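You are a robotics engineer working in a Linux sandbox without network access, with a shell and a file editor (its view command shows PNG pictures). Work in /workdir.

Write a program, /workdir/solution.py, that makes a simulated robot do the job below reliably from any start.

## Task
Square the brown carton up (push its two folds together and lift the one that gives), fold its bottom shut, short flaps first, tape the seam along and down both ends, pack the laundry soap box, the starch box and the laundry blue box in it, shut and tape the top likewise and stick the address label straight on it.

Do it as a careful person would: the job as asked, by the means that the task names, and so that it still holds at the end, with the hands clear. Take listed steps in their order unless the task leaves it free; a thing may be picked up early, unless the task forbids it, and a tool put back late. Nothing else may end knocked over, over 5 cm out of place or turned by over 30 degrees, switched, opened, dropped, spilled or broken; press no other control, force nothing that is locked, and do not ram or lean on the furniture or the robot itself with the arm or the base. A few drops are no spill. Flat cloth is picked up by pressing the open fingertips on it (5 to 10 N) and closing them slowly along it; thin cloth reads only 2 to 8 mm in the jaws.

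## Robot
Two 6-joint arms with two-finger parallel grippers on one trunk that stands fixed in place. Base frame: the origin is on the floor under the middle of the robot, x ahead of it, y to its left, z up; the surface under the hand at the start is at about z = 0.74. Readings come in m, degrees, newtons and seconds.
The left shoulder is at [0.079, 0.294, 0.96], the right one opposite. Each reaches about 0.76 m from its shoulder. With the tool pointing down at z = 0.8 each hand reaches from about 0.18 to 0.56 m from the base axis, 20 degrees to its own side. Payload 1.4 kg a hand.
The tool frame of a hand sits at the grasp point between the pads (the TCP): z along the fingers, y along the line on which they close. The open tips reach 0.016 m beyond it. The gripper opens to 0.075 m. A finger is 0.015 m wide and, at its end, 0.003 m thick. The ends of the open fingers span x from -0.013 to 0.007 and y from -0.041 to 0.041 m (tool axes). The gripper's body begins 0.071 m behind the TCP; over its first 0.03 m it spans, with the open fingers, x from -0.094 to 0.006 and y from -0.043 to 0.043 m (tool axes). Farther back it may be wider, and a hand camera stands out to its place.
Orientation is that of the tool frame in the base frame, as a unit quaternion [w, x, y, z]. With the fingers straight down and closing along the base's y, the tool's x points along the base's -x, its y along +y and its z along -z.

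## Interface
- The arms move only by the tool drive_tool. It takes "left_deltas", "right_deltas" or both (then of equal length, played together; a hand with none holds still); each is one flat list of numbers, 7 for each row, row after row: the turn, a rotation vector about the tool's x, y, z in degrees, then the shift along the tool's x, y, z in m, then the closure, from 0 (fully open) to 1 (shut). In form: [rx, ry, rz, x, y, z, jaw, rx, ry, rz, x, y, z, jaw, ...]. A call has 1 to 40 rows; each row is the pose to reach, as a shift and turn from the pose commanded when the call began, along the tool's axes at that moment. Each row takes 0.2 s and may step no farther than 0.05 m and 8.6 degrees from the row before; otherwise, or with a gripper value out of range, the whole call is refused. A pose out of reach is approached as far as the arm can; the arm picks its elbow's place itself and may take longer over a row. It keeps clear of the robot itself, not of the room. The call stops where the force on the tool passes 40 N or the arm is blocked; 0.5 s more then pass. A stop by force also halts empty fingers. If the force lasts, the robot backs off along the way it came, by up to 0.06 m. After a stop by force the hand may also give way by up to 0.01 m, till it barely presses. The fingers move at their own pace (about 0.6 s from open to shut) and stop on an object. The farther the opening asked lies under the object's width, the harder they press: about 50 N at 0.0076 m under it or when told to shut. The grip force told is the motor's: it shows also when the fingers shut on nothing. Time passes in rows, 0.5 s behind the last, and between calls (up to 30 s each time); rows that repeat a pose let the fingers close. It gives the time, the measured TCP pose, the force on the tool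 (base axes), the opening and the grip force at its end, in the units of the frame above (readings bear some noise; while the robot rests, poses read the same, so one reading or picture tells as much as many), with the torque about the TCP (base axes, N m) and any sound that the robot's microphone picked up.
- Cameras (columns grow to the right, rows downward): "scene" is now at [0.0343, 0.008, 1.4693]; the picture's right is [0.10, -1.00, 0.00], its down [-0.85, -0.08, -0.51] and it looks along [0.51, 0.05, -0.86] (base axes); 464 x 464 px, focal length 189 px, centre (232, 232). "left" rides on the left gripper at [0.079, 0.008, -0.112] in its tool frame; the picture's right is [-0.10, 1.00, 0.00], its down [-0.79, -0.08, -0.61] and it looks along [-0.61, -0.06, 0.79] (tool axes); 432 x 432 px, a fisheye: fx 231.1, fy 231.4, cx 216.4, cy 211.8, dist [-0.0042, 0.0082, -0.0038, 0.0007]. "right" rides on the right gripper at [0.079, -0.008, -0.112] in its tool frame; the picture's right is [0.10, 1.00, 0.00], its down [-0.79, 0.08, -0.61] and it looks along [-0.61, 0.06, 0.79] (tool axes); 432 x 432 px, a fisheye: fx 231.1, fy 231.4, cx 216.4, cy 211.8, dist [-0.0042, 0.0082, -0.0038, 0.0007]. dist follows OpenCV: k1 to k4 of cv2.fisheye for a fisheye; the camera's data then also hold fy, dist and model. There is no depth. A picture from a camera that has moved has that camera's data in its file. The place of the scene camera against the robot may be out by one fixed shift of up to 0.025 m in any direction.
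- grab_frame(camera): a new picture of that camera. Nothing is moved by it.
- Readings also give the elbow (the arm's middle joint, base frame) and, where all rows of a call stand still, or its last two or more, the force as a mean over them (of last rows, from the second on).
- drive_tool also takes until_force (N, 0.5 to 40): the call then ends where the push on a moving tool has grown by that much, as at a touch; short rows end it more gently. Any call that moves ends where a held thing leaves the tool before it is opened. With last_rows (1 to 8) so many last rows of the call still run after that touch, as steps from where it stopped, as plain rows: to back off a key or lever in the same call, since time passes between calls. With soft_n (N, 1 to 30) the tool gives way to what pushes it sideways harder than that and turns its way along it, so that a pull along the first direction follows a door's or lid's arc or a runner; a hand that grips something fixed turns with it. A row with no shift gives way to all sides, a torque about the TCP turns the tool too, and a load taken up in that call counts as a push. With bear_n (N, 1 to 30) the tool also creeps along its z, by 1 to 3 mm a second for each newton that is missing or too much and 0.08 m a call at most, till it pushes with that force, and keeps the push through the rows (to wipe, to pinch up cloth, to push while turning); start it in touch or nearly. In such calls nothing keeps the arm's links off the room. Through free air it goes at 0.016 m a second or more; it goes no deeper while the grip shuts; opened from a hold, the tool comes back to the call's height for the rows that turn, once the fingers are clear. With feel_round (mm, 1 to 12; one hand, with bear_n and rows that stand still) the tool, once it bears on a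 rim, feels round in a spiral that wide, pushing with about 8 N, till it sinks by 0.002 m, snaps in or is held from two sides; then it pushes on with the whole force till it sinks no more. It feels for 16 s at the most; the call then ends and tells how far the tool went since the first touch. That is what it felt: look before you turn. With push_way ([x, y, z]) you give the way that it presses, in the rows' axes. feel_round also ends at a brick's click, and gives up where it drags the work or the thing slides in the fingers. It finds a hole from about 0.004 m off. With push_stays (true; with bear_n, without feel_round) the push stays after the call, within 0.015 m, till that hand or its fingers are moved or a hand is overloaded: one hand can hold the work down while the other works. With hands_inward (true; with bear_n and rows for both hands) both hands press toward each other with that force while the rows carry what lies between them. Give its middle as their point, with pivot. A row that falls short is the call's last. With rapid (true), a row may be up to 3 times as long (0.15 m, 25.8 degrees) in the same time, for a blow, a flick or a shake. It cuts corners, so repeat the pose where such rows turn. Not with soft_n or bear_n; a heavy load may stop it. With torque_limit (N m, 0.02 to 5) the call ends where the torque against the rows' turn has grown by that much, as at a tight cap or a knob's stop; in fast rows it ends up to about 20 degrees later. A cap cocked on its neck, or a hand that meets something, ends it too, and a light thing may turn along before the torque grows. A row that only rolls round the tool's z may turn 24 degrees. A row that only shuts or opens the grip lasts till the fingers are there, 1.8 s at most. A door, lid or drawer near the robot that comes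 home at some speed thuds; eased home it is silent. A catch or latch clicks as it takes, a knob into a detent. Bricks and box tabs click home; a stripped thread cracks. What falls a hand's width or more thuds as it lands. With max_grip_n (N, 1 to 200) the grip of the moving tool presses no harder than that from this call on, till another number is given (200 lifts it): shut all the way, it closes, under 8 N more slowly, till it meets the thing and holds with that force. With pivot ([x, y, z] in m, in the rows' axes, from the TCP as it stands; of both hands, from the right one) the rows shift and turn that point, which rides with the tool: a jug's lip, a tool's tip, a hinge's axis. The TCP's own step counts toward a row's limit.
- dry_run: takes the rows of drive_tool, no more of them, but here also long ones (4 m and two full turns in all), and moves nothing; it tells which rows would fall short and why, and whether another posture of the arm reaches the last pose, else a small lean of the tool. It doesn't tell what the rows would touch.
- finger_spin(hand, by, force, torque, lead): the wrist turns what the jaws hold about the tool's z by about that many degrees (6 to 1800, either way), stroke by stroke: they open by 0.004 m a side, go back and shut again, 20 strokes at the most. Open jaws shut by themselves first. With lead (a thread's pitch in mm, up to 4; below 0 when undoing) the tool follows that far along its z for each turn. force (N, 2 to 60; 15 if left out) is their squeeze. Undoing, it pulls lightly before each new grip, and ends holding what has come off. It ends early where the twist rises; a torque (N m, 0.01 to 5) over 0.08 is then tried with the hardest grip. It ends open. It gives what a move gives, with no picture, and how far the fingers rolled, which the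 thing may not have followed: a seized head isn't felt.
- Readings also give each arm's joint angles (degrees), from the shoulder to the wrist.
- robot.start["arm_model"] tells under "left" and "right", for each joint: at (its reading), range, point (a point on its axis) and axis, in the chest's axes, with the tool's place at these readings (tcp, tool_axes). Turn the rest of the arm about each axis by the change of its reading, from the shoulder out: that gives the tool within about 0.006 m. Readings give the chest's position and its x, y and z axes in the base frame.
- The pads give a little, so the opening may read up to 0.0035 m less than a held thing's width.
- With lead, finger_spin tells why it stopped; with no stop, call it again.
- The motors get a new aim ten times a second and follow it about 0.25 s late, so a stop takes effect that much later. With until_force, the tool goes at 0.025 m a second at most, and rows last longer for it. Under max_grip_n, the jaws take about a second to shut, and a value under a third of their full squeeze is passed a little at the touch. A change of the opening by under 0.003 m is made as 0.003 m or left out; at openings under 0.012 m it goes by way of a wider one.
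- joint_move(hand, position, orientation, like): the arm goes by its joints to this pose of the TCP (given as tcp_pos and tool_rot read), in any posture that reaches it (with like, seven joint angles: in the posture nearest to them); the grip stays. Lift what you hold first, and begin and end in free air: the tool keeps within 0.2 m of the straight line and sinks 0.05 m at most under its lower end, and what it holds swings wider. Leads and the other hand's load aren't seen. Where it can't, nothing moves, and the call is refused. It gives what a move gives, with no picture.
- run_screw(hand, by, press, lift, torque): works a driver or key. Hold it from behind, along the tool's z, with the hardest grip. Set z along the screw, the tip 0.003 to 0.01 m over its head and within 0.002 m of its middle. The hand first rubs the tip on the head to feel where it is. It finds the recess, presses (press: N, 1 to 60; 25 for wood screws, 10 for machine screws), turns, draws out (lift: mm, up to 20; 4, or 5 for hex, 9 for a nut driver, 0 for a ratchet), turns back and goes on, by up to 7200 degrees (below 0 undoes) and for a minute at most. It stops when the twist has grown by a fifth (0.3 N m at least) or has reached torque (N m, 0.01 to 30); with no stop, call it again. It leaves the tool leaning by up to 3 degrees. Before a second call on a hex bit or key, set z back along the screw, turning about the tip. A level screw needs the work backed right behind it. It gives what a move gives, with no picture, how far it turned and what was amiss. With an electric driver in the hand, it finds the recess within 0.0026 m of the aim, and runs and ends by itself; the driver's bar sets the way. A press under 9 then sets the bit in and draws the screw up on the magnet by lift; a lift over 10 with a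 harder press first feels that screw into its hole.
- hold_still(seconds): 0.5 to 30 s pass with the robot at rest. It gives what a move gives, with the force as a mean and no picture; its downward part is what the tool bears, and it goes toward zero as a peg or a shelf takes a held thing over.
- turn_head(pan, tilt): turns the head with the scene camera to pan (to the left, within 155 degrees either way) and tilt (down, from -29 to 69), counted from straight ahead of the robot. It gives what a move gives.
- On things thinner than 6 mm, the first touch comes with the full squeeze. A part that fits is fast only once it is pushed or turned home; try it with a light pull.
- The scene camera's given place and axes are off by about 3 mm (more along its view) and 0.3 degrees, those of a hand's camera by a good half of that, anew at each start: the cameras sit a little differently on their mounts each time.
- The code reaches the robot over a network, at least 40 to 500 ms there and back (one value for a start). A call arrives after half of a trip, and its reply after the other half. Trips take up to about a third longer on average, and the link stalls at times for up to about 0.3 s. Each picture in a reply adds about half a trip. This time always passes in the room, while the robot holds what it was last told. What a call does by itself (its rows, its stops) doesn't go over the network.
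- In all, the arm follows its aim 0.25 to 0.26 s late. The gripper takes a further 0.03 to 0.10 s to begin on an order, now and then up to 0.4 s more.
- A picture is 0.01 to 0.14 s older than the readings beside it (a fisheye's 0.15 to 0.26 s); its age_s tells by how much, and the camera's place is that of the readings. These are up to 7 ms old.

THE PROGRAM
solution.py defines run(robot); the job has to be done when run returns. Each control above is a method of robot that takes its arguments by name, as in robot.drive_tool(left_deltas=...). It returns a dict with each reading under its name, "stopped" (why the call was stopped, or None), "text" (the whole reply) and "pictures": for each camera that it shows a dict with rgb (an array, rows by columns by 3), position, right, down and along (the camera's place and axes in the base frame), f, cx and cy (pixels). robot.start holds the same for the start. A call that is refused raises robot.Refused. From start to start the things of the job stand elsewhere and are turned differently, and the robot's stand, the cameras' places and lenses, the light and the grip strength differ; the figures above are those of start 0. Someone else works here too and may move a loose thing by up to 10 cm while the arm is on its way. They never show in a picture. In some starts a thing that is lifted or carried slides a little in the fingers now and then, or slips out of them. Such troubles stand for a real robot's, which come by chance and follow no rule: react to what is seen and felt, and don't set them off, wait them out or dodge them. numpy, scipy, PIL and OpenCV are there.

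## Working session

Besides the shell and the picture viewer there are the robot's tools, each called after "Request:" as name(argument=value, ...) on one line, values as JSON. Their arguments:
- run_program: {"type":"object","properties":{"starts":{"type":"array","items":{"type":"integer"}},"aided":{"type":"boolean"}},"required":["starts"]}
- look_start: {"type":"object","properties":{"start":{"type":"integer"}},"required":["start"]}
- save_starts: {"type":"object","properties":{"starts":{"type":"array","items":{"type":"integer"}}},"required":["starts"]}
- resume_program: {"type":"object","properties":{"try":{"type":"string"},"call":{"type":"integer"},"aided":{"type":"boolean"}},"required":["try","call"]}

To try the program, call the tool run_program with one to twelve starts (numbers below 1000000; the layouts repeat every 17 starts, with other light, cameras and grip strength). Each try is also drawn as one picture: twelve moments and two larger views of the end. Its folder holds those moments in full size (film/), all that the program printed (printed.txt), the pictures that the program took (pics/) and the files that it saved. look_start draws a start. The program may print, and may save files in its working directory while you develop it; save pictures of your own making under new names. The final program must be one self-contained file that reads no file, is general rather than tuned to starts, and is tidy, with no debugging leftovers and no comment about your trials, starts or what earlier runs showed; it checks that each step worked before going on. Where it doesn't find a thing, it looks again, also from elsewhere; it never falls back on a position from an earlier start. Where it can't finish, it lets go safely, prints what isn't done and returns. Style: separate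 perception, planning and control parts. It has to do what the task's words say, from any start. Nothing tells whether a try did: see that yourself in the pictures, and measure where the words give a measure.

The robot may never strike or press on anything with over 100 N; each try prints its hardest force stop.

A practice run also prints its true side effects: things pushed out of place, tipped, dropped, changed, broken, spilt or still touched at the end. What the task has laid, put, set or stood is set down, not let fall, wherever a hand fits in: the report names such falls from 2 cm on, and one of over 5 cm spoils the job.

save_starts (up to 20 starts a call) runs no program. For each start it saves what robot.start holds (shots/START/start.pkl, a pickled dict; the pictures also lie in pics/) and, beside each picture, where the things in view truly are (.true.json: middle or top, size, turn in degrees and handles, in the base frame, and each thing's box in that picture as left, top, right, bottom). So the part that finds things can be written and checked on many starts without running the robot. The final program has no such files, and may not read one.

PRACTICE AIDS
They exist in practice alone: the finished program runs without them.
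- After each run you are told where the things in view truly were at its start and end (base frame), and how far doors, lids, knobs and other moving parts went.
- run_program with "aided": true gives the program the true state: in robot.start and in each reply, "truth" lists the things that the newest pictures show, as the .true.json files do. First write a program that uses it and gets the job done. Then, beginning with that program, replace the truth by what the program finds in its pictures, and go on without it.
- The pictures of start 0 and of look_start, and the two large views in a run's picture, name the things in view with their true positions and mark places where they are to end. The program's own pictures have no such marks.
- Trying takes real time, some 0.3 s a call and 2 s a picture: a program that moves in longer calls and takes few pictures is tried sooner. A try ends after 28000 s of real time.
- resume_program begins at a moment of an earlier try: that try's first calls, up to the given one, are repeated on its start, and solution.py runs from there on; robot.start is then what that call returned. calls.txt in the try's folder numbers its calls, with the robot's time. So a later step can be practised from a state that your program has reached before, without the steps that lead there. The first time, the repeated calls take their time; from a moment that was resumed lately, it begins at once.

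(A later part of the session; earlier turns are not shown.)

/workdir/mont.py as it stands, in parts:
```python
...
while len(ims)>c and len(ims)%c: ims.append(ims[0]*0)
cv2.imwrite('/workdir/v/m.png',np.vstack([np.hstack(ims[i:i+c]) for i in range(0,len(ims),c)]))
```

Request:
run_program(starts=[32,33,34,35,36,37,38,39,40,41,42,43])

```text
start 32: the program ran to its end; ended at 1312 s after 611 calls; force stops 0; side effects: none; picture: runs/097_start32/film.png
truly, at the start (base frame, m): laundry soap box middle [0.426, -0.081, 0.755], turned 23.0 degrees; brown carton inside top [0.489, -0.224, 0.813], turned -125.0 degrees; starch box middle [0.534, 0.229, 0.758], turned 71.0 degrees; laundry blue box middle [0.406, 0.125, 0.757], turned -14.0 degrees; address label middle [0.58, 0.085, 0.815], turned -99.0 degrees; brown carton back bottom flap middle [0.375, -0.316, 0.751], turned to 0.0 degrees (shut 90.0, open 0.0); brown carton front bottom flap middle [0.454, -0.201, 0.742], turned to 0.0 degrees (shut 90.0, open 0.0); brown carton left bottom flap middle [0.475, -0.178, 0.748], turned to 0.0 degrees (shut 90.0, open 0.0); brown carton right bottom flap middle [0.361, -0.343, 0.744], turned to -0.0 degrees (shut 90.0, open 0.0); brown carton back wall middle [0.444, -0.363, 0.751], turned to 178.0 degrees (shut 90.0, open 0.0); brown carton left wall middle [0.54, -0.223, 0.748], turned to 2.0 degrees (shut 90.0, open 0.0); brown carton back top flap middle [0.513, -0.411, 0.751], turned to 0.0 degrees (shut 90.0, open 0.0); brown carton left top flap middle [0.606, -0.269, 0.748], turned to 0.0 degrees (shut 90.0, open 0.0); label feeder middle [0.606, 0.081, 0.777], turned -99.0 degrees
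truly, at the end (base frame, m): brown carton middle [0.405, -0.194, 0.79], turned 126.0 degrees; brown carton inside top [0.463, -0.152, 0.748], turned 126.0 degrees; address label middle [0.445, -0.165, 0.84], turned -144.0 degrees
truly, parts that move: brown carton back bottom flap turns from 90 (shut) to 0 (open) degrees: 0 at the start, -17.9 to 90.4 on the way, 90 at the end; brown carton front bottom flap turns from 90 (shut) to 0 (open) degrees: 0 at the start, -1.4 to 90.3 on the way, 90 at the end; brown carton left bottom flap turns from 90 (shut) to 0 (open) degrees: 0 at the start, 0 to 141.8 on the way, 89.7 at the end; brown carton right bottom flap turns from 90 (shut) to 0 (open) degrees: -0 at the start, -1.5 to 143.3 on the way, 89.7 at the end; brown carton back wall turns from 90 (shut) to 0 (open) degrees: 178 at the start, 45 to 178 on the way, 91 at the end; brown carton left wall turns from 90 (shut) to 0 (open) degrees: 2 at the start, 2 to 135 on the way, 89 at the end; brown carton back top flap turns from 90 (shut) to 0 (open) degrees: 0 at the start, -14.4 to 90.4 on the way, 90.2 at the end; brown carton left top flap turns from 90 (shut) to 0 (open) degrees: 0 at the start, 0 to 128.5 on the way, 89.8 at the end
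Mishap: the carton doesn't open
The label covers 104% of its size on the carton and is 0.0 degrees off straight.
The carton is packed, taped and labelled.

start 33: the program ran to its end; ended at 1200 s after 561 calls; force stops 0; side effects: none; picture: runs/097_start33/film.png
truly, at the start (base frame, m): brown carton middle [0.504, -0.197, 0.742], turned -83.0 degrees; laundry soap box middle [0.443, 0.046, 0.755], turned 3.0 degrees; brown carton inside top [0.462, -0.202, 0.813], turned -83.0 degrees; starch box middle [0.579, -0.018, 0.758], turned 142.0 degrees; laundry blue box middle [0.678, 0.075, 0.757], turned 169.0 degrees; address label middle [0.7, -0.056, 0.815], turned -102.0 degrees; brown carton left bottom flap middle [0.421, -0.177, 0.748], turned to 0.0 degrees (shut 90.0, open 0.0); brown carton front bottom flap middle [0.421, -0.208, 0.742], turned to 0.0 degrees (shut 90.0, open 0.0); brown carton back bottom flap middle [0.438, -0.346, 0.751], turned to 0.0 degrees (shut 90.0, open 0.0); brown carton left wall middle [0.5, -0.167, 0.748], turned to 2.0 degrees (shut 90.0, open 0.0); brown carton back wall middle [0.522, -0.336, 0.751], turned to 178.0 degrees (shut 90.0, open 0.0); brown carton left top flap middle [0.58, -0.157, 0.748], turned to 0.0 degrees (shut 90.0, open 0.0); brown carton front top flap middle [0.587, -0.187, 0.742], turned to 0.0 degrees (shut 90.0, open 0.0); brown carton back top flap middle [0.605, -0.325, 0.751], turned to 0.0 degrees (shut 90.0, open 0.0); label feeder middle [0.725, -0.062, 0.777], turned -102.0 degrees
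truly, at the end (base frame, m): brown carton middle [0.521, -0.128, 0.79], turned -57.0 degrees; brown carton inside top [0.461, -0.167, 0.748], turned -57.0 degrees; address label middle [0.481, -0.155, 0.84], turned -144.0 degrees
truly, parts that move: brown carton left bottom flap turns from 90 (shut) to 0 (open) degrees: 0 at the start, 0 to 141.7 on the way, 89.7 at the end; brown carton front bottom flap turns from 90 (shut) to 0 (open) degrees: 0 at the start, -1.4 to 90.4 on the way, 90 at the end; brown carton back bottom flap turns from 90 (shut) to 0 (open) degrees: 0 at the start, -18.7 to 90.4 on the way, 90 at the end; brown carton left wall turns from 90 (shut) to 0 (open) degrees: 2 at the start, 2 to 135 on the way, 87.2 at the end; brown carton back wall turns from 90 (shut) to 0 (open) degrees: 178 at the start, 45 to 178 on the way, 92.8 at the end; brown carton left top flap turns from 90 (shut) to 0 (open) degrees: 0 at the start, 0 to 132.6 on the way, 90 at the end; brown carton front top flap turns from 90 (shut) to 0 (open) degrees: 0 at the start, -13.7 to 90.4 on the way, 90.3 at the end; brown carton back top flap turns from 90 (shut) to 0 (open) degrees: 0 at the start, -1.5 to 90.4 on the way, 90 at the end
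Mishap: a short flap has not stayed folded
The label covers 103% of its size on the carton and is 3.5 degrees off straight.
The carton is packed, taped and labelled.

start 34: the program ran to its end; ended at 1063 s after 557 calls; force stops 0; side effects: none; picture: runs/097_start34/film.png
truly, at the start (base frame, m): brown carton middle [0.445, -0.089, 0.742], turned -88.0 degrees; laundry soap box middle [0.358, 0.17, 0.755], turned -145.0 degrees; brown carton inside top [0.403, -0.09, 0.813], turned -88.0 degrees; starch box middle [0.535, 0.088, 0.758], turned -168.0 degrees; laundry blue box middle [0.346, 0.267, 0.757], turned 44.0 degrees; address label middle [0.499, 0.216, 0.815], turned -71.0 degrees; brown carton front bottom flap middle [0.361, -0.092, 0.742], turned to 0.0 degrees (shut 90.0, open 0.0); brown carton left bottom flap middle [0.364, -0.061, 0.748], turned to 0.0 degrees (shut 90.0, open 0.0); label feeder middle [0.523, 0.225, 0.777], turned -71.0 degrees; brown carton back bottom flap middle [0.366, -0.231, 0.751], turned to 0.0 degrees (shut 90.0, open 0.0); brown carton left wall middle [0.444, -0.059, 0.748], turned to 2.0 degrees (shut 90.0, open 0.0); brown carton back wall middle [0.45, -0.228, 0.751], turned to 178.0 degrees (shut 90.0, open 0.0); brown carton left top flap middle [0.524, -0.056, 0.748], turned to 0.0 degrees (shut 90.0, open 0.0); brown carton front top flap middle [0.529, -0.086, 0.742], turned to 0.0 degrees (shut 90.0, open 0.0); brown carton back top flap middle [0.534, -0.225, 0.751], turned to 0.0 degrees (shut 90.0, open 0.0); blue tape gun middle [0.488, -0.453, 0.769], turned 5.0 degrees
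truly, at the end (base frame, m): brown carton middle [0.484, -0.099, 0.79], turned -52.0 degrees; brown carton inside top [0.427, -0.143, 0.748], turned -52.0 degrees; address label middle [0.445, -0.131, 0.84], turned -143.0 degrees
truly, parts that move: brown carton front bottom flap turns from 90 (shut) to 0 (open) degrees: 0 at the start, -1.5 to 90.4 on the way, 90 at the end; brown carton left bottom flap turns from 90 (shut) to 0 (open) degrees: 0 at the start, 0 to 142.8 on the way, 89.7 at the end; brown carton back bottom flap turns from 90 (shut) to 0 (open) degrees: 0 at the start, -18.2 to 90.4 on the way, 90 at the end; brown carton left wall turns from 90 (shut) to 0 (open) degrees: 2 at the start, 2 to 135 on the way, 87.2 at the end; brown carton back wall turns from 90 (shut) to 0 (open) degrees: 178 at the start, 45 to 178 on the way, 92.8 at the end; brown carton left top flap turns from 90 (shut) to 0 (open) degrees: 0 at the start, 0 to 131.6 on the way, 90 at the end; brown carton front top flap turns from 90 (shut) to 0 (open) degrees: 0 at the start, -17.6 to 90.3 on the way, 90.3 at the end; brown carton back top flap turns from 90 (shut) to 0 (open) degrees: 0 at the start, 0 to 90.4 on the way, 90.1 at the end
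Mishap: the starch box is not where it should be
The label covers 104% of its size on the carton and is 0.0 degrees off straight.
The carton is packed, taped and labelled.

start 35: the program ran to its end; ended at 1109 s after 593 calls; force stops 0; side effects: none; picture: runs/097_start35/film.png
truly, at the start (base frame, m): laundry soap box middle [0.372, 0.26, 0.755], turned -2.0 degrees; brown carton inside top [0.504, -0.099, 0.813], turned -122.0 degrees; starch box middle [0.349, -0.026, 0.758], turned 8.0 degrees; laundry blue box middle [0.432, 0.166, 0.757], turned -160.0 degrees; address label middle [0.57, 0.127, 0.815], turned -57.0 degrees; brown carton back bottom flap middle [0.394, -0.195, 0.751], turned to 0.0 degrees (shut 90.0, open 0.0); brown carton right bottom flap middle [0.381, -0.223, 0.744], turned to -0.0 degrees (shut 90.0, open 0.0); brown carton front bottom flap middle [0.469, -0.077, 0.742], turned to 0.0 degrees (shut 90.0, open 0.0); brown carton back wall middle [0.465, -0.24, 0.751], turned to 178.0 degrees (shut 90.0, open 0.0); brown carton left bottom flap middle [0.488, -0.054, 0.748], turned to 0.0 degrees (shut 90.0, open 0.0); brown carton left wall middle [0.556, -0.096, 0.748], turned to 2.0 degrees (shut 90.0, open 0.0); brown carton back top flap middle [0.536, -0.285, 0.751], turned to 0.0 degrees (shut 90.0, open 0.0); brown carton left top flap middle [0.623, -0.139, 0.748], turned to 0.0 degrees (shut 90.0, open 0.0); blue tape gun middle [0.488, -0.453, 0.769], turned 5.0 degrees; label feeder middle [0.592, 0.142, 0.777], turned -57.0 degrees
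truly, at the end (base frame, m): brown carton middle [0.383, -0.209, 0.79], turned 129.0 degrees; brown carton inside top [0.439, -0.164, 0.748], turned 129.0 degrees; address label middle [0.419, -0.179, 0.84], turned -138.0 degrees; blue tape gun middle [0.487, -0.451, 0.769], turned 7.0 degrees
truly, parts that move: brown carton back bottom flap turns from 90 (shut) to 0 (open) degrees: 0 at the start, -17.9 to 90.4 on the way, 90 at the end; brown carton right bottom flap turns from 90 (shut) to 0 (open) degrees: -0 at the start, -1.5 to 142.7 on the way, 89.7 at the end; brown carton front bottom flap turns from 90 (shut) to 0 (open) degrees: 0 at the start, -1.5 to 90.4 on the way, 90 at the end; brown carton back wall turns from 90 (shut) to 0 (open) degrees: 178 at the start, 45 to 178 on the way, 92.8 at the end; brown carton left bottom flap turns from 90 (shut) to 0 (open) degrees: 0 at the start, 0 to 142.3 on the way, 89.7 at the end; brown carton left wall turns from 90 (shut) to 0 (open) degrees: 2 at the start, 2 to 135 on the way, 87.2 at the end; brown carton back top flap turns from 90 (shut) to 0 (open) degrees: 0 at the start, -29.5 to 90.3 on the way, 90.2 at the end; brown carton left top flap turns from 90 (shut) to 0 (open) degrees: 0 at the start, 0 to 128.9 on the way, 89.9 at the end
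Mishap: the carton is not where it should be
The label covers 105% of its size on the carton and is 2.8 degrees off straight.
The carton is packed, taped and labelled.

start 36: the program ran to its end; ended at 1283 s after 550 calls; force stops 0; side effects: none; picture: runs/097_start36/film.png
truly, at the start (base frame, m): laundry soap box middle [0.445, 0.152, 0.755], turned 131.0 degrees; brown carton inside top [0.41, -0.292, 0.813], turned -93.0 degrees; starch box middle [0.403, -0.06, 0.758], turned -54.0 degrees; laundry blue box middle [0.668, 0.045, 0.757], turned 52.0 degrees; address label middle [0.546, -0.097, 0.815], turned -78.0 degrees; brown carton left bottom flap middle [0.374, -0.26, 0.748], turned to 0.0 degrees (shut 90.0, open 0.0); brown carton front bottom flap middle [0.368, -0.29, 0.742], turned to 0.0 degrees (shut 90.0, open 0.0); brown carton left wall middle [0.454, -0.263, 0.748], turned to 2.0 degrees (shut 90.0, open 0.0); brown carton back bottom flap middle [0.362, -0.429, 0.751], turned to 0.0 degrees (shut 90.0, open 0.0); brown carton left top flap middle [0.533, -0.267, 0.748], turned to 0.0 degrees (shut 90.0, open 0.0); brown carton back wall middle [0.445, -0.433, 0.751], turned to 178.0 degrees (shut 90.0, open 0.0); label feeder middle [0.571, -0.091, 0.777], turned -78.0 degrees; brown carton back top flap middle [0.529, -0.437, 0.751], turned to 0.0 degrees (shut 90.0, open 0.0)
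truly, at the end (base frame, m): brown carton middle [0.501, -0.207, 0.79], turned -63.0 degrees; address label middle [0.457, -0.229, 0.84], turned -147.0 degrees; brown carton back wall middle [0.376, -0.279, 0.79], turned to 92.8 degrees (shut 90.0, open 0.0); brown carton back top flap middle [0.408, -0.262, 0.838], turned to 89.9 degrees (shut 90.0, open 0.0); brown carton right top flap middle [0.467, -0.303, 0.834], turned to 90.0 degrees (shut 90.0, open 0.0)
truly, parts that move: brown carton left bottom flap turns from 90 (shut) to 0 (open) degrees: 0 at the start, 0 to 139.4 on the way, 89.7 at the end; brown carton front bottom flap turns from 90 (shut) to 0 (open) degrees: 0 at the start, -1.5 to 90.3 on the way, 90 at the end; brown carton left wall turns from 90 (shut) to 0 (open) degrees: 2 at the start, 2 to 135 on the way, 87.2 at the end; brown carton back bottom flap turns from 90 (shut) to 0 (open) degrees: 0 at the start, -18 to 90.4 on the way, 90 at the end; brown carton left top flap turns from 90 (shut) to 0 (open) degrees: 0 at the start, 0 to 128.1 on the way, 90 at the end; brown carton back wall turns from 90 (shut) to 0 (open) degrees: 178 at the start, 45 to 178 on the way, 92.8 at the end; brown carton back top flap turns from 90 (shut) to 0 (open) degrees: 0 at the start, -0.6 to 90.4 on the way, 89.9 at the end; brown carton front top flap turns from 90 (shut) to 0 (open) degrees: 0 at the start, -12.1 to 90.4 on the way, 90.3 at the end
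The label covers 103% of its size on the carton and is 5.1 degrees off straight.
The carton is packed, taped and labelled.

start 37: the program ran to its end; ended at 1198 s after 596 calls; force stops 1, the hardest at 53 N; side effects: none; picture: runs/097_start37/film.png
truly, at the start (base frame, m): brown carton middle [0.382, -0.169, 0.742], turned -62.0 degrees; laundry soap box middle [0.408, 0.114, 0.755], turned -2.0 degrees; brown carton inside top [0.345, -0.189, 0.813], turned -62.0 degrees; starch box middle [0.368, 0.264, 0.758], turned 86.0 degrees; laundry blue box middle [0.298, 0.144, 0.757], turned -147.0 degrees; address label middle [0.58, 0.116, 0.815], turned -66.0 degrees; brown carton left bottom flap middle [0.297, -0.181, 0.748], turned to 0.0 degrees (shut 90.0, open 0.0); brown carton front bottom flap middle [0.308, -0.209, 0.742], turned to 0.0 degrees (shut 90.0, open 0.0); brown carton left wall middle [0.367, -0.143, 0.748], turned to 2.0 degrees (shut 90.0, open 0.0); brown carton back bottom flap middle [0.374, -0.332, 0.751], turned to 0.0 degrees (shut 90.0, open 0.0); brown carton back wall middle [0.448, -0.293, 0.751], turned to 178.0 degrees (shut 90.0, open 0.0); brown carton left top flap middle [0.438, -0.105, 0.748], turned to 0.0 degrees (shut 90.0, open 0.0); brown carton front top flap middle [0.456, -0.13, 0.742], turned to 0.0 degrees (shut 90.0, open 0.0); brown carton back top flap middle [0.522, -0.253, 0.751], turned to 0.0 degrees (shut 90.0, open 0.0); label feeder middle [0.603, 0.127, 0.777], turned -66.0 degrees; blue tape gun middle [0.438, -0.503, 0.769], turned 5.0 degrees
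truly, at the end (base frame, m): brown carton middle [0.464, -0.097, 0.79], turned -54.0 degrees; brown carton inside top [0.406, -0.139, 0.748], turned -54.0 degrees; address label middle [0.424, -0.127, 0.84], turned -144.0 degrees; blue tape gun middle [0.441, -0.506, 0.769], turned 5.0 degrees; brown carton back wall middle [0.351, -0.185, 0.79], turned to 91.5 degrees (shut 90.0, open 0.0)
truly, parts that move: brown carton left bottom flap turns from 90 (shut) to 0 (open) degrees: 0 at the start, 0 to 141.4 on the way, 89.7 at the end; brown carton front bottom flap turns from 90 (shut) to 0 (open) degrees: 0 at the start, -1.5 to 90.4 on the way, 90 at the end; brown carton left wall turns from 90 (shut) to 0 (open) degrees: 2 at the start, 2 to 135 on the way, 88.5 at the end; brown carton back bottom flap turns from 90 (shut) to 0 (open) degrees: 0 at the start, -18.3 to 90.4 on the way, 90 at the end; brown carton back wall turns from 90 (shut) to 0 (open) degrees: 178 at the start, 45 to 178 on the way, 91.5 at the end; brown carton left top flap turns from 90 (shut) to 0 (open) degrees: 0 at the start, 0 to 131 on the way, 90 at the end; brown carton front top flap turns from 90 (shut) to 0 (open) degrees: 0 at the start, -20.4 to 90.4 on the way, 90.3 at the end; brown carton back top flap turns from 90 (shut) to 0 (open) degrees: 0 at the start, 0 to 90.4 on the way, 90.1 at the end
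Mishap: the laundry soap box is not where it should be
Mishap: a move was stopped in row 3 (left hand): the force on the tool passed its limit at 53 N (the readings are from after the stop); the commanded pose is now the measured one
Mishap: a move was stopped in row 5 (right hand): the held thing left the tool; the commanded pose is now the measured one
The label covers 104% of its size on the carton and is 0.7 degrees off straight.
Mishap: a move was stopped in row 6 (right hand): the held thing left the tool; the commanded pose is now the measured one
The carton is packed, taped and labelled.

start 38: the program ran to its end; ended at 1100 s after 565 calls; force stops 0; side effects: none; picture: runs/097_start38/film.png
truly, at the start (base frame, m): brown carton middle [0.47, -0.187, 0.742], turned -85.0 degrees; laundry soap box middle [0.387, 0.256, 0.755], turned -7.0 degrees; brown carton inside top [0.428, -0.191, 0.813], turned -85.0 degrees; starch box middle [0.484, 0.056, 0.758], turned 106.0 degrees; laundry blue box middle [0.477, -0.032, 0.757], turned 16.0 degrees; address label middle [0.588, 0.15, 0.815], turned -97.0 degrees; brown carton left bottom flap middle [0.388, -0.165, 0.748], turned to 0.0 degrees (shut 90.0, open 0.0); brown carton front bottom flap middle [0.387, -0.195, 0.742], turned to 0.0 degrees (shut 90.0, open 0.0); brown carton left wall middle [0.467, -0.157, 0.748], turned to 2.0 degrees (shut 90.0, open 0.0); brown carton back bottom flap middle [0.4, -0.334, 0.751], turned to 0.0 degrees (shut 90.0, open 0.0); brown carton back wall middle [0.484, -0.326, 0.751], turned to 178.0 degrees (shut 90.0, open 0.0); brown carton left top flap middle [0.547, -0.149, 0.748], turned to 0.0 degrees (shut 90.0, open 0.0);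 brown carton front top flap middle [0.554, -0.179, 0.742], turned to 0.0 degrees (shut 90.0, open 0.0); brown carton back top flap middle [0.567, -0.318, 0.751], turned to 0.0 degrees (shut 90.0, open 0.0)
truly, at the end (base frame, m): brown carton middle [0.482, -0.093, 0.79], turned -52.0 degrees; brown carton inside top [0.426, -0.137, 0.748], turned -52.0 degrees; address label middle [0.444, -0.125, 0.84], turned -143.0 degrees; blue tape gun middle [0.491, -0.5, 0.769], turned 5.0 degrees
truly, parts that move: brown carton left bottom flap turns from 90 (shut) to 0 (open) degrees: 0 at the start, 0 to 140.8 on the way, 89.7 at the end; brown carton front bottom flap turns from 90 (shut) to 0 (open) degrees: 0 at the start, -1.5 to 90.4 on the way, 90 at the end; brown carton left wall turns from 90 (shut) to 0 (open) degrees: 2 at the start, 2 to 135 on the way, 88.1 at the end; brown carton back bottom flap turns from 90 (shut) to 0 (open) degrees: 0 at the start, -17.5 to 90.4 on the way, 90 at the end; brown carton back wall turns from 90 (shut) to 0 (open) degrees: 178 at the start, 45 to 178 on the way, 91.9 at the end; brown carton left top flap turns from 90 (shut) to 0 (open) degrees: 0 at the start, 0 to 131.3 on the way, 90 at the end; brown carton front top flap turns from 90 (shut) to 0 (open) degrees: 0 at the start, -18.8 to 90.4 on the way, 90.3 at the end; brown carton back top flap turns from 90 (shut) to 0 (open) degrees: 0 at the start, 0 to 90.4 on the way, 90.1 at the end
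The label covers 104% of its size on the carton and is 0.8 degrees off straight.
The carton is packed, taped and labelled.

start 39: the program ran to its end; ended at 892 s after 410 calls; force stops 0; side effects: none; picture: runs/097_start39/film.png
truly, at the start (base frame, m): brown carton middle [0.431, -0.103, 0.742], turned -56.0 degrees; laundry soap box middle [0.341, 0.11, 0.755], turned -89.0 degrees; brown carton inside top [0.396, -0.127, 0.813], turned -56.0 degrees; starch box middle [0.489, 0.152, 0.758], turned 89.0 degrees; laundry blue box middle [0.408, 0.132, 0.757], turned -81.0 degrees; address label middle [0.597, 0.08, 0.815], turned -90.0 degrees; brown carton left bottom flap middle [0.347, -0.123, 0.748], turned to 0.0 degrees (shut 90.0, open 0.0); brown carton front bottom flap middle [0.361, -0.15, 0.742], turned to 0.0 degrees (shut 90.0, open 0.0); brown carton left wall middle [0.414, -0.078, 0.748], turned to 2.0 degrees (shut 90.0, open 0.0); brown carton left top flap middle [0.481, -0.034, 0.748], turned to 0.0 degrees (shut 90.0, open 0.0); brown carton back bottom flap middle [0.438, -0.266, 0.751], turned to 0.0 degrees (shut 90.0, open 0.0); brown carton front top flap middle [0.5, -0.057, 0.742], turned to 0.0 degrees (shut 90.0, open 0.0); brown carton back wall middle [0.508, -0.22, 0.751], turned to 178.0 degrees (shut 90.0, open 0.0); label feeder middle [0.623, 0.08, 0.777], turned -90.0 degrees; brown carton back top flap middle [0.578, -0.173, 0.751], turned to 0.0 degrees (shut 90.0, open 0.0)
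truly, at the end (base frame, m): brown carton middle [0.484, -0.13, 0.79], turned -52.0 degrees; laundry soap box middle [0.408, -0.143, 0.762], turned -51.0 degrees; brown carton inside top [0.427, -0.174, 0.748], turned -52.0 degrees; starch box middle [0.354, 0.032, 0.758], turned 162.0 degrees; laundry blue box middle [0.408, 0.132, 0.757], turned -81.0 degrees; address label middle [0.597, 0.08, 0.815], turned -90.0 degrees; brown carton back top flap middle [0.372, -0.22, 0.874], turned to 0.6 degrees (shut 90.0, open 0.0); brown carton back wall middle [0.372, -0.22, 0.79], turned to 91.0 degrees (shut 90.0, open 0.0)
truly, parts that move: brown carton left bottom flap turns from 90 (shut) to 0 (open) degrees: 0 at the start, 0 to 141.4 on the way, 89.9 at the end; brown carton front bottom flap turns from 90 (shut) to 0 (open) degrees: 0 at the start, -1.5 to 90.4 on the way, 90.2 at the end; brown carton left wall turns from 90 (shut) to 0 (open) degrees: 2 at the start, 2 to 135 on the way, 89 at the end; brown carton left top flap turns from 90 (shut) to 0 (open) degrees: 0 at the start, 0 to 0 on the way, 0 at the end; brown carton back bottom flap turns from 90 (shut) to 0 (open) degrees: 0 at the start, -19.1 to 90.4 on the way, 90.1 at the end; brown carton front top flap turns from 90 (shut) to 0 (open) degrees: 0 at the start, -21.2 to 1.3 on the way, -7.8 at the end; brown carton back wall turns from 90 (shut) to 0 (open) degrees: 178 at the start, 45 to 178 on the way, 91 at the end; brown carton back top flap turns from 90 (shut) to 0 (open) degrees: 0 at the start, -0.1 to 2.5 on the way, 0.6 at the end
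Mishap: something is in the way of the right hand
Mishap: no hand can pack the starch box
Mishap: no hand can pack the starch box
Mishap: no hand can pack the starch box
Mishap: the starch box is not where it should be
Could not pack the starch box: the starch box is not where it should be.
Not done: pack the starch box; pack the laundry blue box; fold a short flap of the top; fold a short flap of the top; fold the long flaps of the top; tape the top; take the label; stick the label on; press the label down; put the tape gun back.

start 40: the program ran to its end; ended at 750 s after 318 calls; force stops 0; side effects: order gun is still touched; picture: runs/097_start40/film.png
truly, at the start (base frame, m): laundry soap box middle [0.31, -0.007, 0.755], turned -36.0 degrees; brown carton inside top [0.486, -0.144, 0.813], turned -125.0 degrees; starch box middle [0.46, 0.056, 0.758], turned -74.0 degrees; laundry blue box middle [0.33, 0.202, 0.757], turned 34.0 degrees; address label middle [0.566, 0.073, 0.815], turned -90.0 degrees; brown carton back bottom flap middle [0.372, -0.235, 0.751], turned to 0.0 degrees (shut 90.0, open 0.0); brown carton right bottom flap middle [0.358, -0.262, 0.744], turned to -0.0 degrees (shut 90.0, open 0.0); brown carton back wall middle [0.441, -0.283, 0.751], turned to 178.0 degrees (shut 90.0, open 0.0); brown carton front bottom flap middle [0.452, -0.12, 0.742], turned to 0.0 degrees (shut 90.0, open 0.0); brown carton left bottom flap middle [0.472, -0.098, 0.748], turned to 0.0 degrees (shut 90.0, open 0.0); brown carton left wall middle [0.538, -0.143, 0.748], turned to 2.0 degrees (shut 90.0, open 0.0); brown carton back top flap middle [0.51, -0.331, 0.751], turned to 0.0 degrees (shut 90.0, open 0.0); brown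 carton left top flap middle [0.603, -0.189, 0.748], turned to 0.0 degrees (shut 90.0, open 0.0)
truly, at the end (base frame, m): brown carton middle [0.465, -0.086, 0.859], turned 126.0 degrees; laundry soap box middle [0.293, 0.072, 0.755], turned -100.0 degrees; brown carton inside top [0.407, -0.128, 0.901], turned 126.0 degrees; starch box middle [0.46, 0.056, 0.758], turned -74.0 degrees; laundry blue box middle [0.33, 0.202, 0.757], turned 34.0 degrees; address label middle [0.566, 0.073, 0.815], turned -90.0 degrees; blue tape gun middle [0.713, -0.438, 0.773], turned 92.0 degrees; leaflet middle [0.861, -0.37, 0.873], turned -93.0 degrees; brown carton left top flap middle [0.466, -0.208, 0.779], turned to 0.0 degrees (shut 90.0, open 0.0); brown carton left wall middle [0.466, -0.208, 0.859], turned to 87.2 degrees (shut 90.0, open 0.0); brown carton left bottom flap middle [0.446, -0.178, 0.904], turned to 88.7 degrees (shut 90.0, open 0.0)
truly, parts that move: brown carton back bottom flap turns from 90 (shut) to 0 (open) degrees: 0 at the start, -18.6 to 90.3 on the way, 52.4 at the end; brown carton right bottom flap turns from 90 (shut) to 0 (open) degrees: -0 at the start, -1.2 to 141.2 on the way, 88.7 at the end; brown carton back wall turns from 90 (shut) to 0 (open) degrees: 178 at the start, 45 to 178 on the way, 92.8 at the end; brown carton front bottom flap turns from 90 (shut) to 0 (open) degrees: 0 at the start, -1.5 to 90.3 on the way, 53 at the end; brown carton left bottom flap turns from 90 (shut) to 0 (open) degrees: 0 at the start, 0 to 140.5 on the way, 88.7 at the end; brown carton left wall turns from 90 (shut) to 0 (open) degrees: 2 at the start, 2 to 135 on the way, 87.2 at the end; brown carton back top flap turns from 90 (shut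) to 0 (open) degrees: 0 at the start, -0.3 to 1.9 on the way, -0.2 at the end; brown carton left top flap turns from 90 (shut) to 0 (open) degrees: 0 at the start, 0 to 0 on the way, 0 at the end
Mishap: a move was stopped in row 5 (right hand): the held thing left the tool; the commanded pose is now the measured one
Mishap: the carton doesn't open
Mishap: a move was stopped in row 23 (right hand): the held thing left the tool; the commanded pose is now the measured one
Mishap: no hand can move the tape gun
Mishap: no hand can move the tape gun
Mishap: no hand can move the tape gun
Mishap: no hand can move the tape gun
Could not tape the bottom: no hand can move the tape gun.
Mishap: no hand can move the tape gun
Mishap: no hand can move the tape gun
Mishap: something is in the way of the right hand
Mishap: something is in the way of the right hand
Mishap: the hand has not got hold of the tape gun
While clearing up: the hand has not got hold of the tape gun
Not done: tape the bottom; lay the carton over; stand the carton top up; pack the laundry soap box; pack the starch box; pack the laundry blue box; fold a short flap of the top; fold a short flap of the top; fold the long flaps of the top; tape the top; take the label; stick the label on; press the label down; put the tape gun back.

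start 41: the program ran to its end; ended at 1052 s after 538 calls; force stops 0; side effects: none; picture: runs/097_start41/film.png
truly, at the start (base frame, m): brown carton middle [0.397, -0.125, 0.742], turned -75.0 degrees; laundry soap box middle [0.339, 0.067, 0.755], turned 33.0 degrees; brown carton inside top [0.357, -0.136, 0.813], turned -75.0 degrees; starch box middle [0.447, 0.081, 0.758], turned 113.0 degrees; laundry blue box middle [0.377, 0.215, 0.757], turned -156.0 degrees; address label middle [0.559, 0.081, 0.815], turned -119.0 degrees; brown carton left bottom flap middle [0.312, -0.117, 0.748], turned to 0.0 degrees (shut 90.0, open 0.0); brown carton front bottom flap middle [0.316, -0.147, 0.742], turned to 0.0 degrees (shut 90.0, open 0.0); brown carton left wall middle [0.389, -0.096, 0.748], turned to 2.0 degrees (shut 90.0, open 0.0); brown carton back bottom flap middle [0.352, -0.282, 0.751], turned to 0.0 degrees (shut 90.0, open 0.0); brown carton left top flap middle [0.467, -0.075, 0.748], turned to 0.0 degrees (shut 90.0, open 0.0); brown carton back wall middle [0.433, -0.26, 0.751], turned to 178.0 degrees (shut 90.0, open 0.0); brown carton front top flap middle [0.478, -0.103, 0.742], turned to 0.0 degrees (shut 90.0, open 0.0); brown carton back top flap middle [0.514, -0.239, 0.751], turned to 0.0 degrees (shut 90.0, open 0.0); label feeder middle [0.581, 0.068, 0.777], turned -119.0 degrees
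truly, at the end (base frame, m): brown carton middle [0.454, -0.101, 0.79], turned -58.0 degrees; brown carton inside top [0.394, -0.14, 0.748], turned -58.0 degrees; address label middle [0.412, -0.128, 0.84], turned -147.0 degrees; blue tape gun middle [0.438, -0.503, 0.769], turned 5.0 degrees
truly, parts that move: brown carton left bottom flap turns from 90 (shut) to 0 (open) degrees: 0 at the start, 0 to 142.3 on the way, 89.7 at the end; brown carton front bottom flap turns from 90 (shut) to 0 (open) degrees: 0 at the start, -1.5 to 90.4 on the way, 90 at the end; brown carton left wall turns from 90 (shut) to 0 (open) degrees: 2 at the start, 2 to 135 on the way, 87.8 at the end; brown carton back bottom flap turns from 90 (shut) to 0 (open) degrees: 0 at the start, -29.1 to 90.4 on the way, 90 at the end; brown carton left top flap turns from 90 (shut) to 0 (open) degrees: 0 at the start, 0 to 131.8 on the way, 90 at the end; brown carton back wall turns from 90 (shut) to 0 (open) degrees: 178 at the start, 45 to 178 on the way, 92.2 at the end; brown carton front top flap turns from 90 (shut) to 0 (open) degrees: 0 at the start, -20.1 to 90.4 on the way, 90.3 at the end; brown carton back top flap turns from 90 (shut) to 0 (open) degrees: 0 at the start, -1.5 to 90.4 on the way, 90 at the end
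The label covers 108% of its size on the carton and is 0.0 degrees off straight.
The carton is packed, taped and labelled.

start 42: the program ran to its end; ended at 1015 s after 531 calls; force stops 0; side effects: none; picture: runs/097_start42/film.png
truly, at the start (base frame, m): brown carton middle [0.44, -0.169, 0.742], turned -70.0 degrees; laundry soap box middle [0.411, 0.012, 0.755], turned -26.0 degrees; brown carton inside top [0.4, -0.183, 0.813], turned -70.0 degrees; starch box middle [0.353, 0.116, 0.758], turned 15.0 degrees; laundry blue box middle [0.467, 0.197, 0.757], turned -88.0 degrees; address label middle [0.598, 0.075, 0.815], turned -120.0 degrees; brown carton left bottom flap middle [0.354, -0.168, 0.748], turned to 0.0 degrees (shut 90.0, open 0.0); brown carton front bottom flap middle [0.361, -0.197, 0.742], turned to 0.0 degrees (shut 90.0, open 0.0); brown carton left wall middle [0.43, -0.141, 0.748], turned to 2.0 degrees (shut 90.0, open 0.0); brown carton left top flap middle [0.505, -0.113, 0.748], turned to 0.0 degrees (shut 90.0, open 0.0); brown carton back bottom flap middle [0.409, -0.329, 0.751], turned to 0.0 degrees (shut 90.0, open 0.0); brown carton front top flap middle [0.519, -0.14, 0.742], turned to 0.0 degrees (shut 90.0, open 0.0); brown carton back wall middle [0.488, -0.3, 0.751], turned to 178.0 degrees (shut 90.0, open 0.0); label feeder middle [0.621, 0.062, 0.777], turned -120.0 degrees; brown carton back top flap middle [0.566, -0.272, 0.751], turned to 0.0 degrees (shut 90.0, open 0.0)
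truly, at the end (base frame, m): brown carton middle [0.476, -0.091, 0.79], turned -53.0 degrees; brown carton inside top [0.419, -0.134, 0.748], turned -53.0 degrees; address label middle [0.441, -0.12, 0.84], turned -142.0 degrees
truly, parts that move: brown carton left bottom flap turns from 90 (shut) to 0 (open) degrees: 0 at the start, 0 to 143.5 on the way, 89.7 at the end; brown carton front bottom flap turns from 90 (shut) to 0 (open) degrees: 0 at the start, -1.5 to 90.4 on the way, 90 at the end; brown carton left wall turns from 90 (shut) to 0 (open) degrees: 2 at the start, 2 to 135 on the way, 89.2 at the end; brown carton left top flap turns from 90 (shut) to 0 (open) degrees: 0 at the start, 0 to 131.7 on the way, 90 at the end; brown carton back bottom flap turns from 90 (shut) to 0 (open) degrees: 0 at the start, -19.5 to 90.4 on the way, 90 at the end; brown carton front top flap turns from 90 (shut) to 0 (open) degrees: 0 at the start, -21.2 to 90.3 on the way, 90.3 at the end; brown carton back wall turns from 90 (shut) to 0 (open) degrees: 178 at the start, 45 to 178 on the way, 90.8 at the end; brown carton back top flap turns from 90 (shut) to 0 (open) degrees: 0 at the start, -0.2 to 90.4 on the way, 90.1 at the end
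The label covers 103% of its size on the carton and is 0.0 degrees off straight.
The carton is packed, taped and labelled.

start 43: the program ran to its end; ended at 1190 s after 565 calls; force stops 0; side effects: none; picture: runs/097_start43/film.png
truly, at the start (base frame, m): brown carton middle [0.389, -0.046, 0.742], turned -104.0 degrees; laundry soap box middle [0.346, 0.198, 0.755], turned -71.0 degrees; brown carton inside top [0.348, -0.036, 0.813], turned -104.0 degrees; starch box middle [0.322, 0.378, 0.758], turned -30.0 degrees; laundry blue box middle [0.469, 0.107, 0.757], turned -4.0 degrees; address label middle [0.52, 0.222, 0.815], turned -98.0 degrees; label feeder middle [0.546, 0.219, 0.777], turned -98.0 degrees; brown carton back bottom flap middle [0.275, -0.162, 0.751], turned to 0.0 degrees (shut 90.0, open 0.0); brown carton front bottom flap middle [0.308, -0.026, 0.742], turned to 0.0 degrees (shut 90.0, open 0.0); brown carton left bottom flap middle [0.319, 0.002, 0.748], turned to 0.0 degrees (shut 90.0, open 0.0); brown carton back wall middle [0.356, -0.182, 0.751], turned to 178.0 degrees (shut 90.0, open 0.0); brown carton left wall middle [0.396, -0.017, 0.748], turned to 2.0 degrees (shut 90.0, open 0.0); brown carton back top flap middle [0.438, -0.202, 0.751], turned to 0.0 degrees (shut 90.0, open 0.0); brown carton left top flap middle [0.474, -0.035, 0.748], turned to 0.0 degrees (shut 90.0, open 0.0); brown carton front top flap middle [0.471, -0.066, 0.742], turned to 0.0 degrees (shut 90.0, open 0.0); blue tape gun middle [0.388, -0.403, 0.769], turned 5.0 degrees
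truly, at the end (base frame, m): brown carton middle [0.36, -0.22, 0.79], turned 128.0 degrees; brown carton inside top [0.416, -0.176, 0.748], turned 128.0 degrees; address label middle [0.401, -0.191, 0.84], turned -137.0 degrees; blue tape gun middle [0.39, -0.402, 0.769], turned 6.0 degrees; brown carton front top flap middle [0.388, -0.198, 0.838], turned to 90.2 degrees (shut 90.0, open 0.0)
truly, parts that move: brown carton back bottom flap turns from 90 (shut) to 0 (open) degrees: 0 at the start, -27.7 to 90.4 on the way, 90 at the end; brown carton front bottom flap turns from 90 (shut) to 0 (open) degrees: 0 at the start, -1.1 to 90.4 on the way, 90 at the end; brown carton left bottom flap turns from 90 (shut) to 0 (open) degrees: 0 at the start, 0 to 142.4 on the way, 89.7 at the end; brown carton back wall turns from 90 (shut) to 0 (open) degrees: 178 at the start, 45 to 178 on the way, 91.5 at the end; brown carton left wall turns from 90 (shut) to 0 (open) degrees: 2 at the start, 2 to 135 on the way, 88.5 at the end; brown carton back top flap turns from 90 (shut) to 0 (open) degrees: 0 at the start, -19.7 to 90.4 on the way, 90.2 at the end; brown carton left top flap turns from 90 (shut) to 0 (open) degrees: 0 at the start, 0 to 127.2 on the way, 89.9 at the end; brown carton front top flap turns from 90 (shut) to 0 (open) degrees: 0 at the start, -0.1 to 90.4 on the way, 90.2 at the end
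Mishap: a move was stopped in row 8 (right hand): the held thing left the tool; the commanded pose is now the measured one
The label covers 103% of its size on the carton and is 5.4 degrees off straight.
Mishap: a move was stopped in row 7 (right hand): the held thing left the tool; the commanded pose is now the measured one
The carton is packed, taped and labelled.
```

```bash
cd /workdir; cp solution.py old/clean_097.py; ls runs/097_start39 runs/097_start39/film | head -30; ls runs/097_start39/pics | wc -l; ls runs/097_start39/pics | tail -3; head -c 1500 runs/097_start39/calls.txt
```

```text
runs/097_start39:
calls.txt
film
film.png
pics
printed.txt
solution.py

runs/097_start39/film:
00_0s.png
01_32s.png
02_84s.png
03_118s.png
04_193s.png
05_262s.png
06_409s.png
07_521s.png
08_617s.png
09_689s.png
10_804s.png
11_892s.png
254
452_right.png
457_right.json
457_right.png
1 3.3 s drive_tool
2 6.7 s drive_tool
3 8.0 s turn_head
4 8.3 s grab_frame
5 11.0 s turn_head
6 14.0 s drive_tool
7 14.2 s grab_frame
8 16.1 s drive_tool
9 16.3 s grab_frame
10 17.8 s drive_tool
11 19.2 s drive_tool
12 20.5 s drive_tool
13 22.5 s drive_tool
14 22.7 s grab_frame
15 25.3 s drive_tool
16 25.5 s grab_frame
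17 27.4 s drive_tool
18 28.5 s drive_tool
19 31.9 s drive_tool
20 33.1 s drive_tool
21 34.6 s drive_tool
22 34.9 s grab_frame
23 39.9 s drive_tool
24 40.2 s grab_frame
25 44.9 s drive_tool
26 45.1 s grab_frame
27 47.0 s drive_tool
28 47.3 s grab_frame
29 47.8 s grab_frame
30 49.3 s drive_tool
31 51.1 s drive_tool
32 53.6 s drive_tool
33 54.8 s drive_tool
34 55.9 s drive_tool
35 57.1 s drive_tool
36 58.6 s drive_tool
37 60.7 s drive_tool
38 62.3 s drive_tool
39 64.9 s drive_tool
40 67.9 s drive_tool
41 69.2 s drive_tool
42 71.3 s drive_tool
43 76.2 s drive_tool
44 79.6 s drive_tool
45 84.0 s drive_tool
46 84.2 s grab_frame
47 91.3 s drive_tool
48 98.4 s drive_tool
49 98.6 s grab_frame
50 100.3 s drive_tool
51 101.4 s drive_tool
52 103.0 s drive_tool
53 104.5 s drive_tool
54 105.7 s drive_tool
55 111.0 s drive_tool
56 115.0 s drive_tool
57 116.1 s drive_tool
58 117.7 s drive_tool
59 122.9 s drive_tool
60 123.2 s grab_frame
61 127.6 s drive_tool
62 127.9 s grab_frame
63 129.4 s drive_tool
64 135.3 s drive_tool
65 138.3 s drive_tool
66 138.5 s grab_frame
67 145.6 s drive_tool
68 145.8 s grab_frame
69 147.6 s drive_tool
70 153.7 s drive_tool
71 156.7 s drive_tool
72
```

View /workdir/runs/097_start40/film.png

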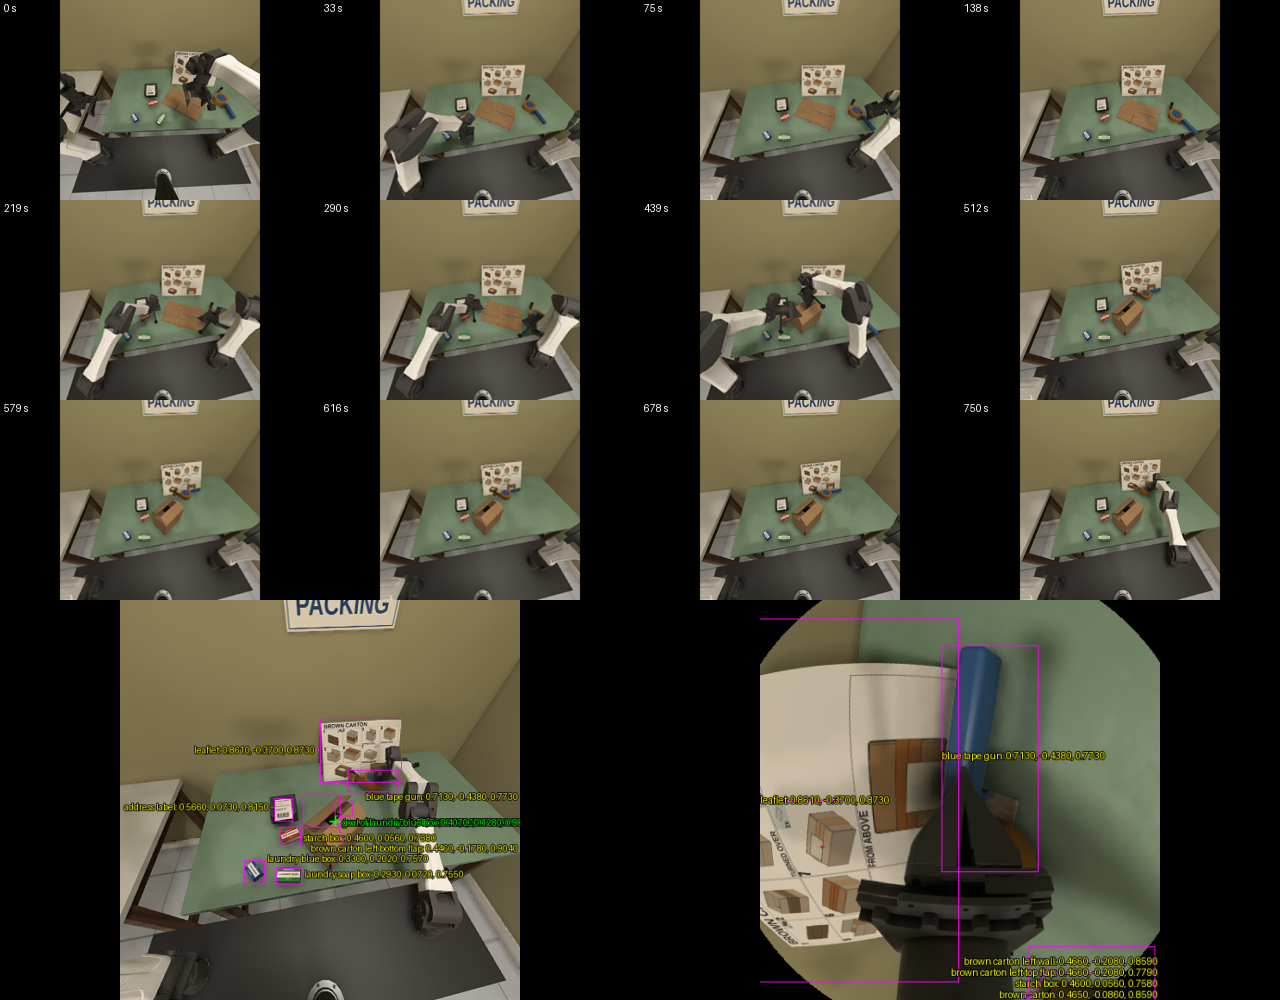

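```bash
cd /workdir; cat > pm.py <<'E'
#!/usr/bin/env python3
"""pm.py RUN n[:x,y,w] ...: montage of a clean run's pics (by index in pics/)"""
import sys,glob,os,cv2,numpy as np
d=glob.glob(f'/workdir/runs/{sys.argv[1]}')[0]; S=int(os.environ.get('S',320)); C=int(os.environ.get('C',4)); ims=[]
for a in sys.argv[2:]:
    n,_,c=a.partition(':'); f=glob.glob(f'{d}/pics/{int(n):03d}_*.png')[0]; im=cv2.imread(f)
    if c: x,y,w=map(int,c.split(',')); im=im[y:y+w,x:x+w]
    im=cv2.resize(im,(S,S),interpolation=cv2.INTER_AREA if im.shape[0]>S else cv2.INTER_CUBIC); cv2.putText(im,os.path.basename(f)[:-4],(3,16),0,0.55,(0,0,255),2); ims.append(im)
while len(ims)%C: ims.append(ims[0]*0)
cv2.imwrite('/workdir/v/m.png',np.vstack([np.hstack(ims[i:i+C]) for i in range(0,len(ims),C)]))
E
chmod +x pm.py; ls runs/097_start40/pics/*.png | xargs -n1 basename | tail -42 | tr '\n' ' '; echo; ls runs/097_start39/pics/*.png | xargs -n1 basename | tail -42 | tr '\n' ' '; cat runs/097_start39/pics/457_right.json | head -c 600
```

```text
198_right.png 201_right.png 205_right.png 209_left.png 214_right.png 224_right.png 231_left.png 242_left.png 244_right.png 246_right.png 251_right.png 254_left.png 257_scene.png 264_scene.png 266_scene.png 269_right.png 272_scene.png 274_scene.png 277_left.png 280_right.png 284_scene.png 286_scene.png 289_left.png 292_right.png 296_scene.png 298_scene.png 301_left.png 304_right.png 308_scene.png 310_left.png 313_scene.png 315_left.png 318_right.png 320_right.png 329_scene.png 331_left.png 334_right.png 336_right.png 345_scene.png 347_left.png 350_right.png 352_right.png 
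317_left.png 320_left.png 325_left.png 328_right.png 330_right.png 331_right.png 341_scene.png 343_scene.png 346_right.png 349_left.png 353_left.png 355_left.png 360_left.png 362_left.png 367_left.png 370_scene.png 372_right.png 375_left.png 377_left.png 382_left.png 385_left.png 390_left.png 393_scene.png 395_right.png 399_right.png 401_right.png 407_right.png 409_right.png 414_right.png 417_scene.png 419_right.png 422_right.png 424_right.png 429_right.png 431_right.png 433_right.png 434_right.png 443_right.png 445_right.png 450_right.png 452_right.png 457_right.png {"position": [0.3041, -0.5357, 0.9114], "right": [-0.0569, 0.9966, -0.0608], "down": [0.5442, 0.082, 0.835], "along": [0.837, 0.0145, -0.547], "f": 231.1, "cx": 216.4, "cy": 211.8, "fy": 231.4, "dist": [-0.0042, 0.0082, -0.0038, 0.0007], "model": "fisheye", "age_s": 0.191}
```

```bash
cd /workdir; S=330 ./pm.py 097_start40 264:200,110,160 269 280 320 && cp v/m.png v/a.png; S=330 ./pm.py 097_start39 317 320 325 328 330 331 341:100,130,250 346; python3 -c "
import cv2,numpy as np
cv2.imwrite('/workdir/v/m.png',np.vstack([cv2.imread('/workdir/v/a.png'),cv2.imread('/workdir/v/m.png')]))"
```

```text
(no output)
```

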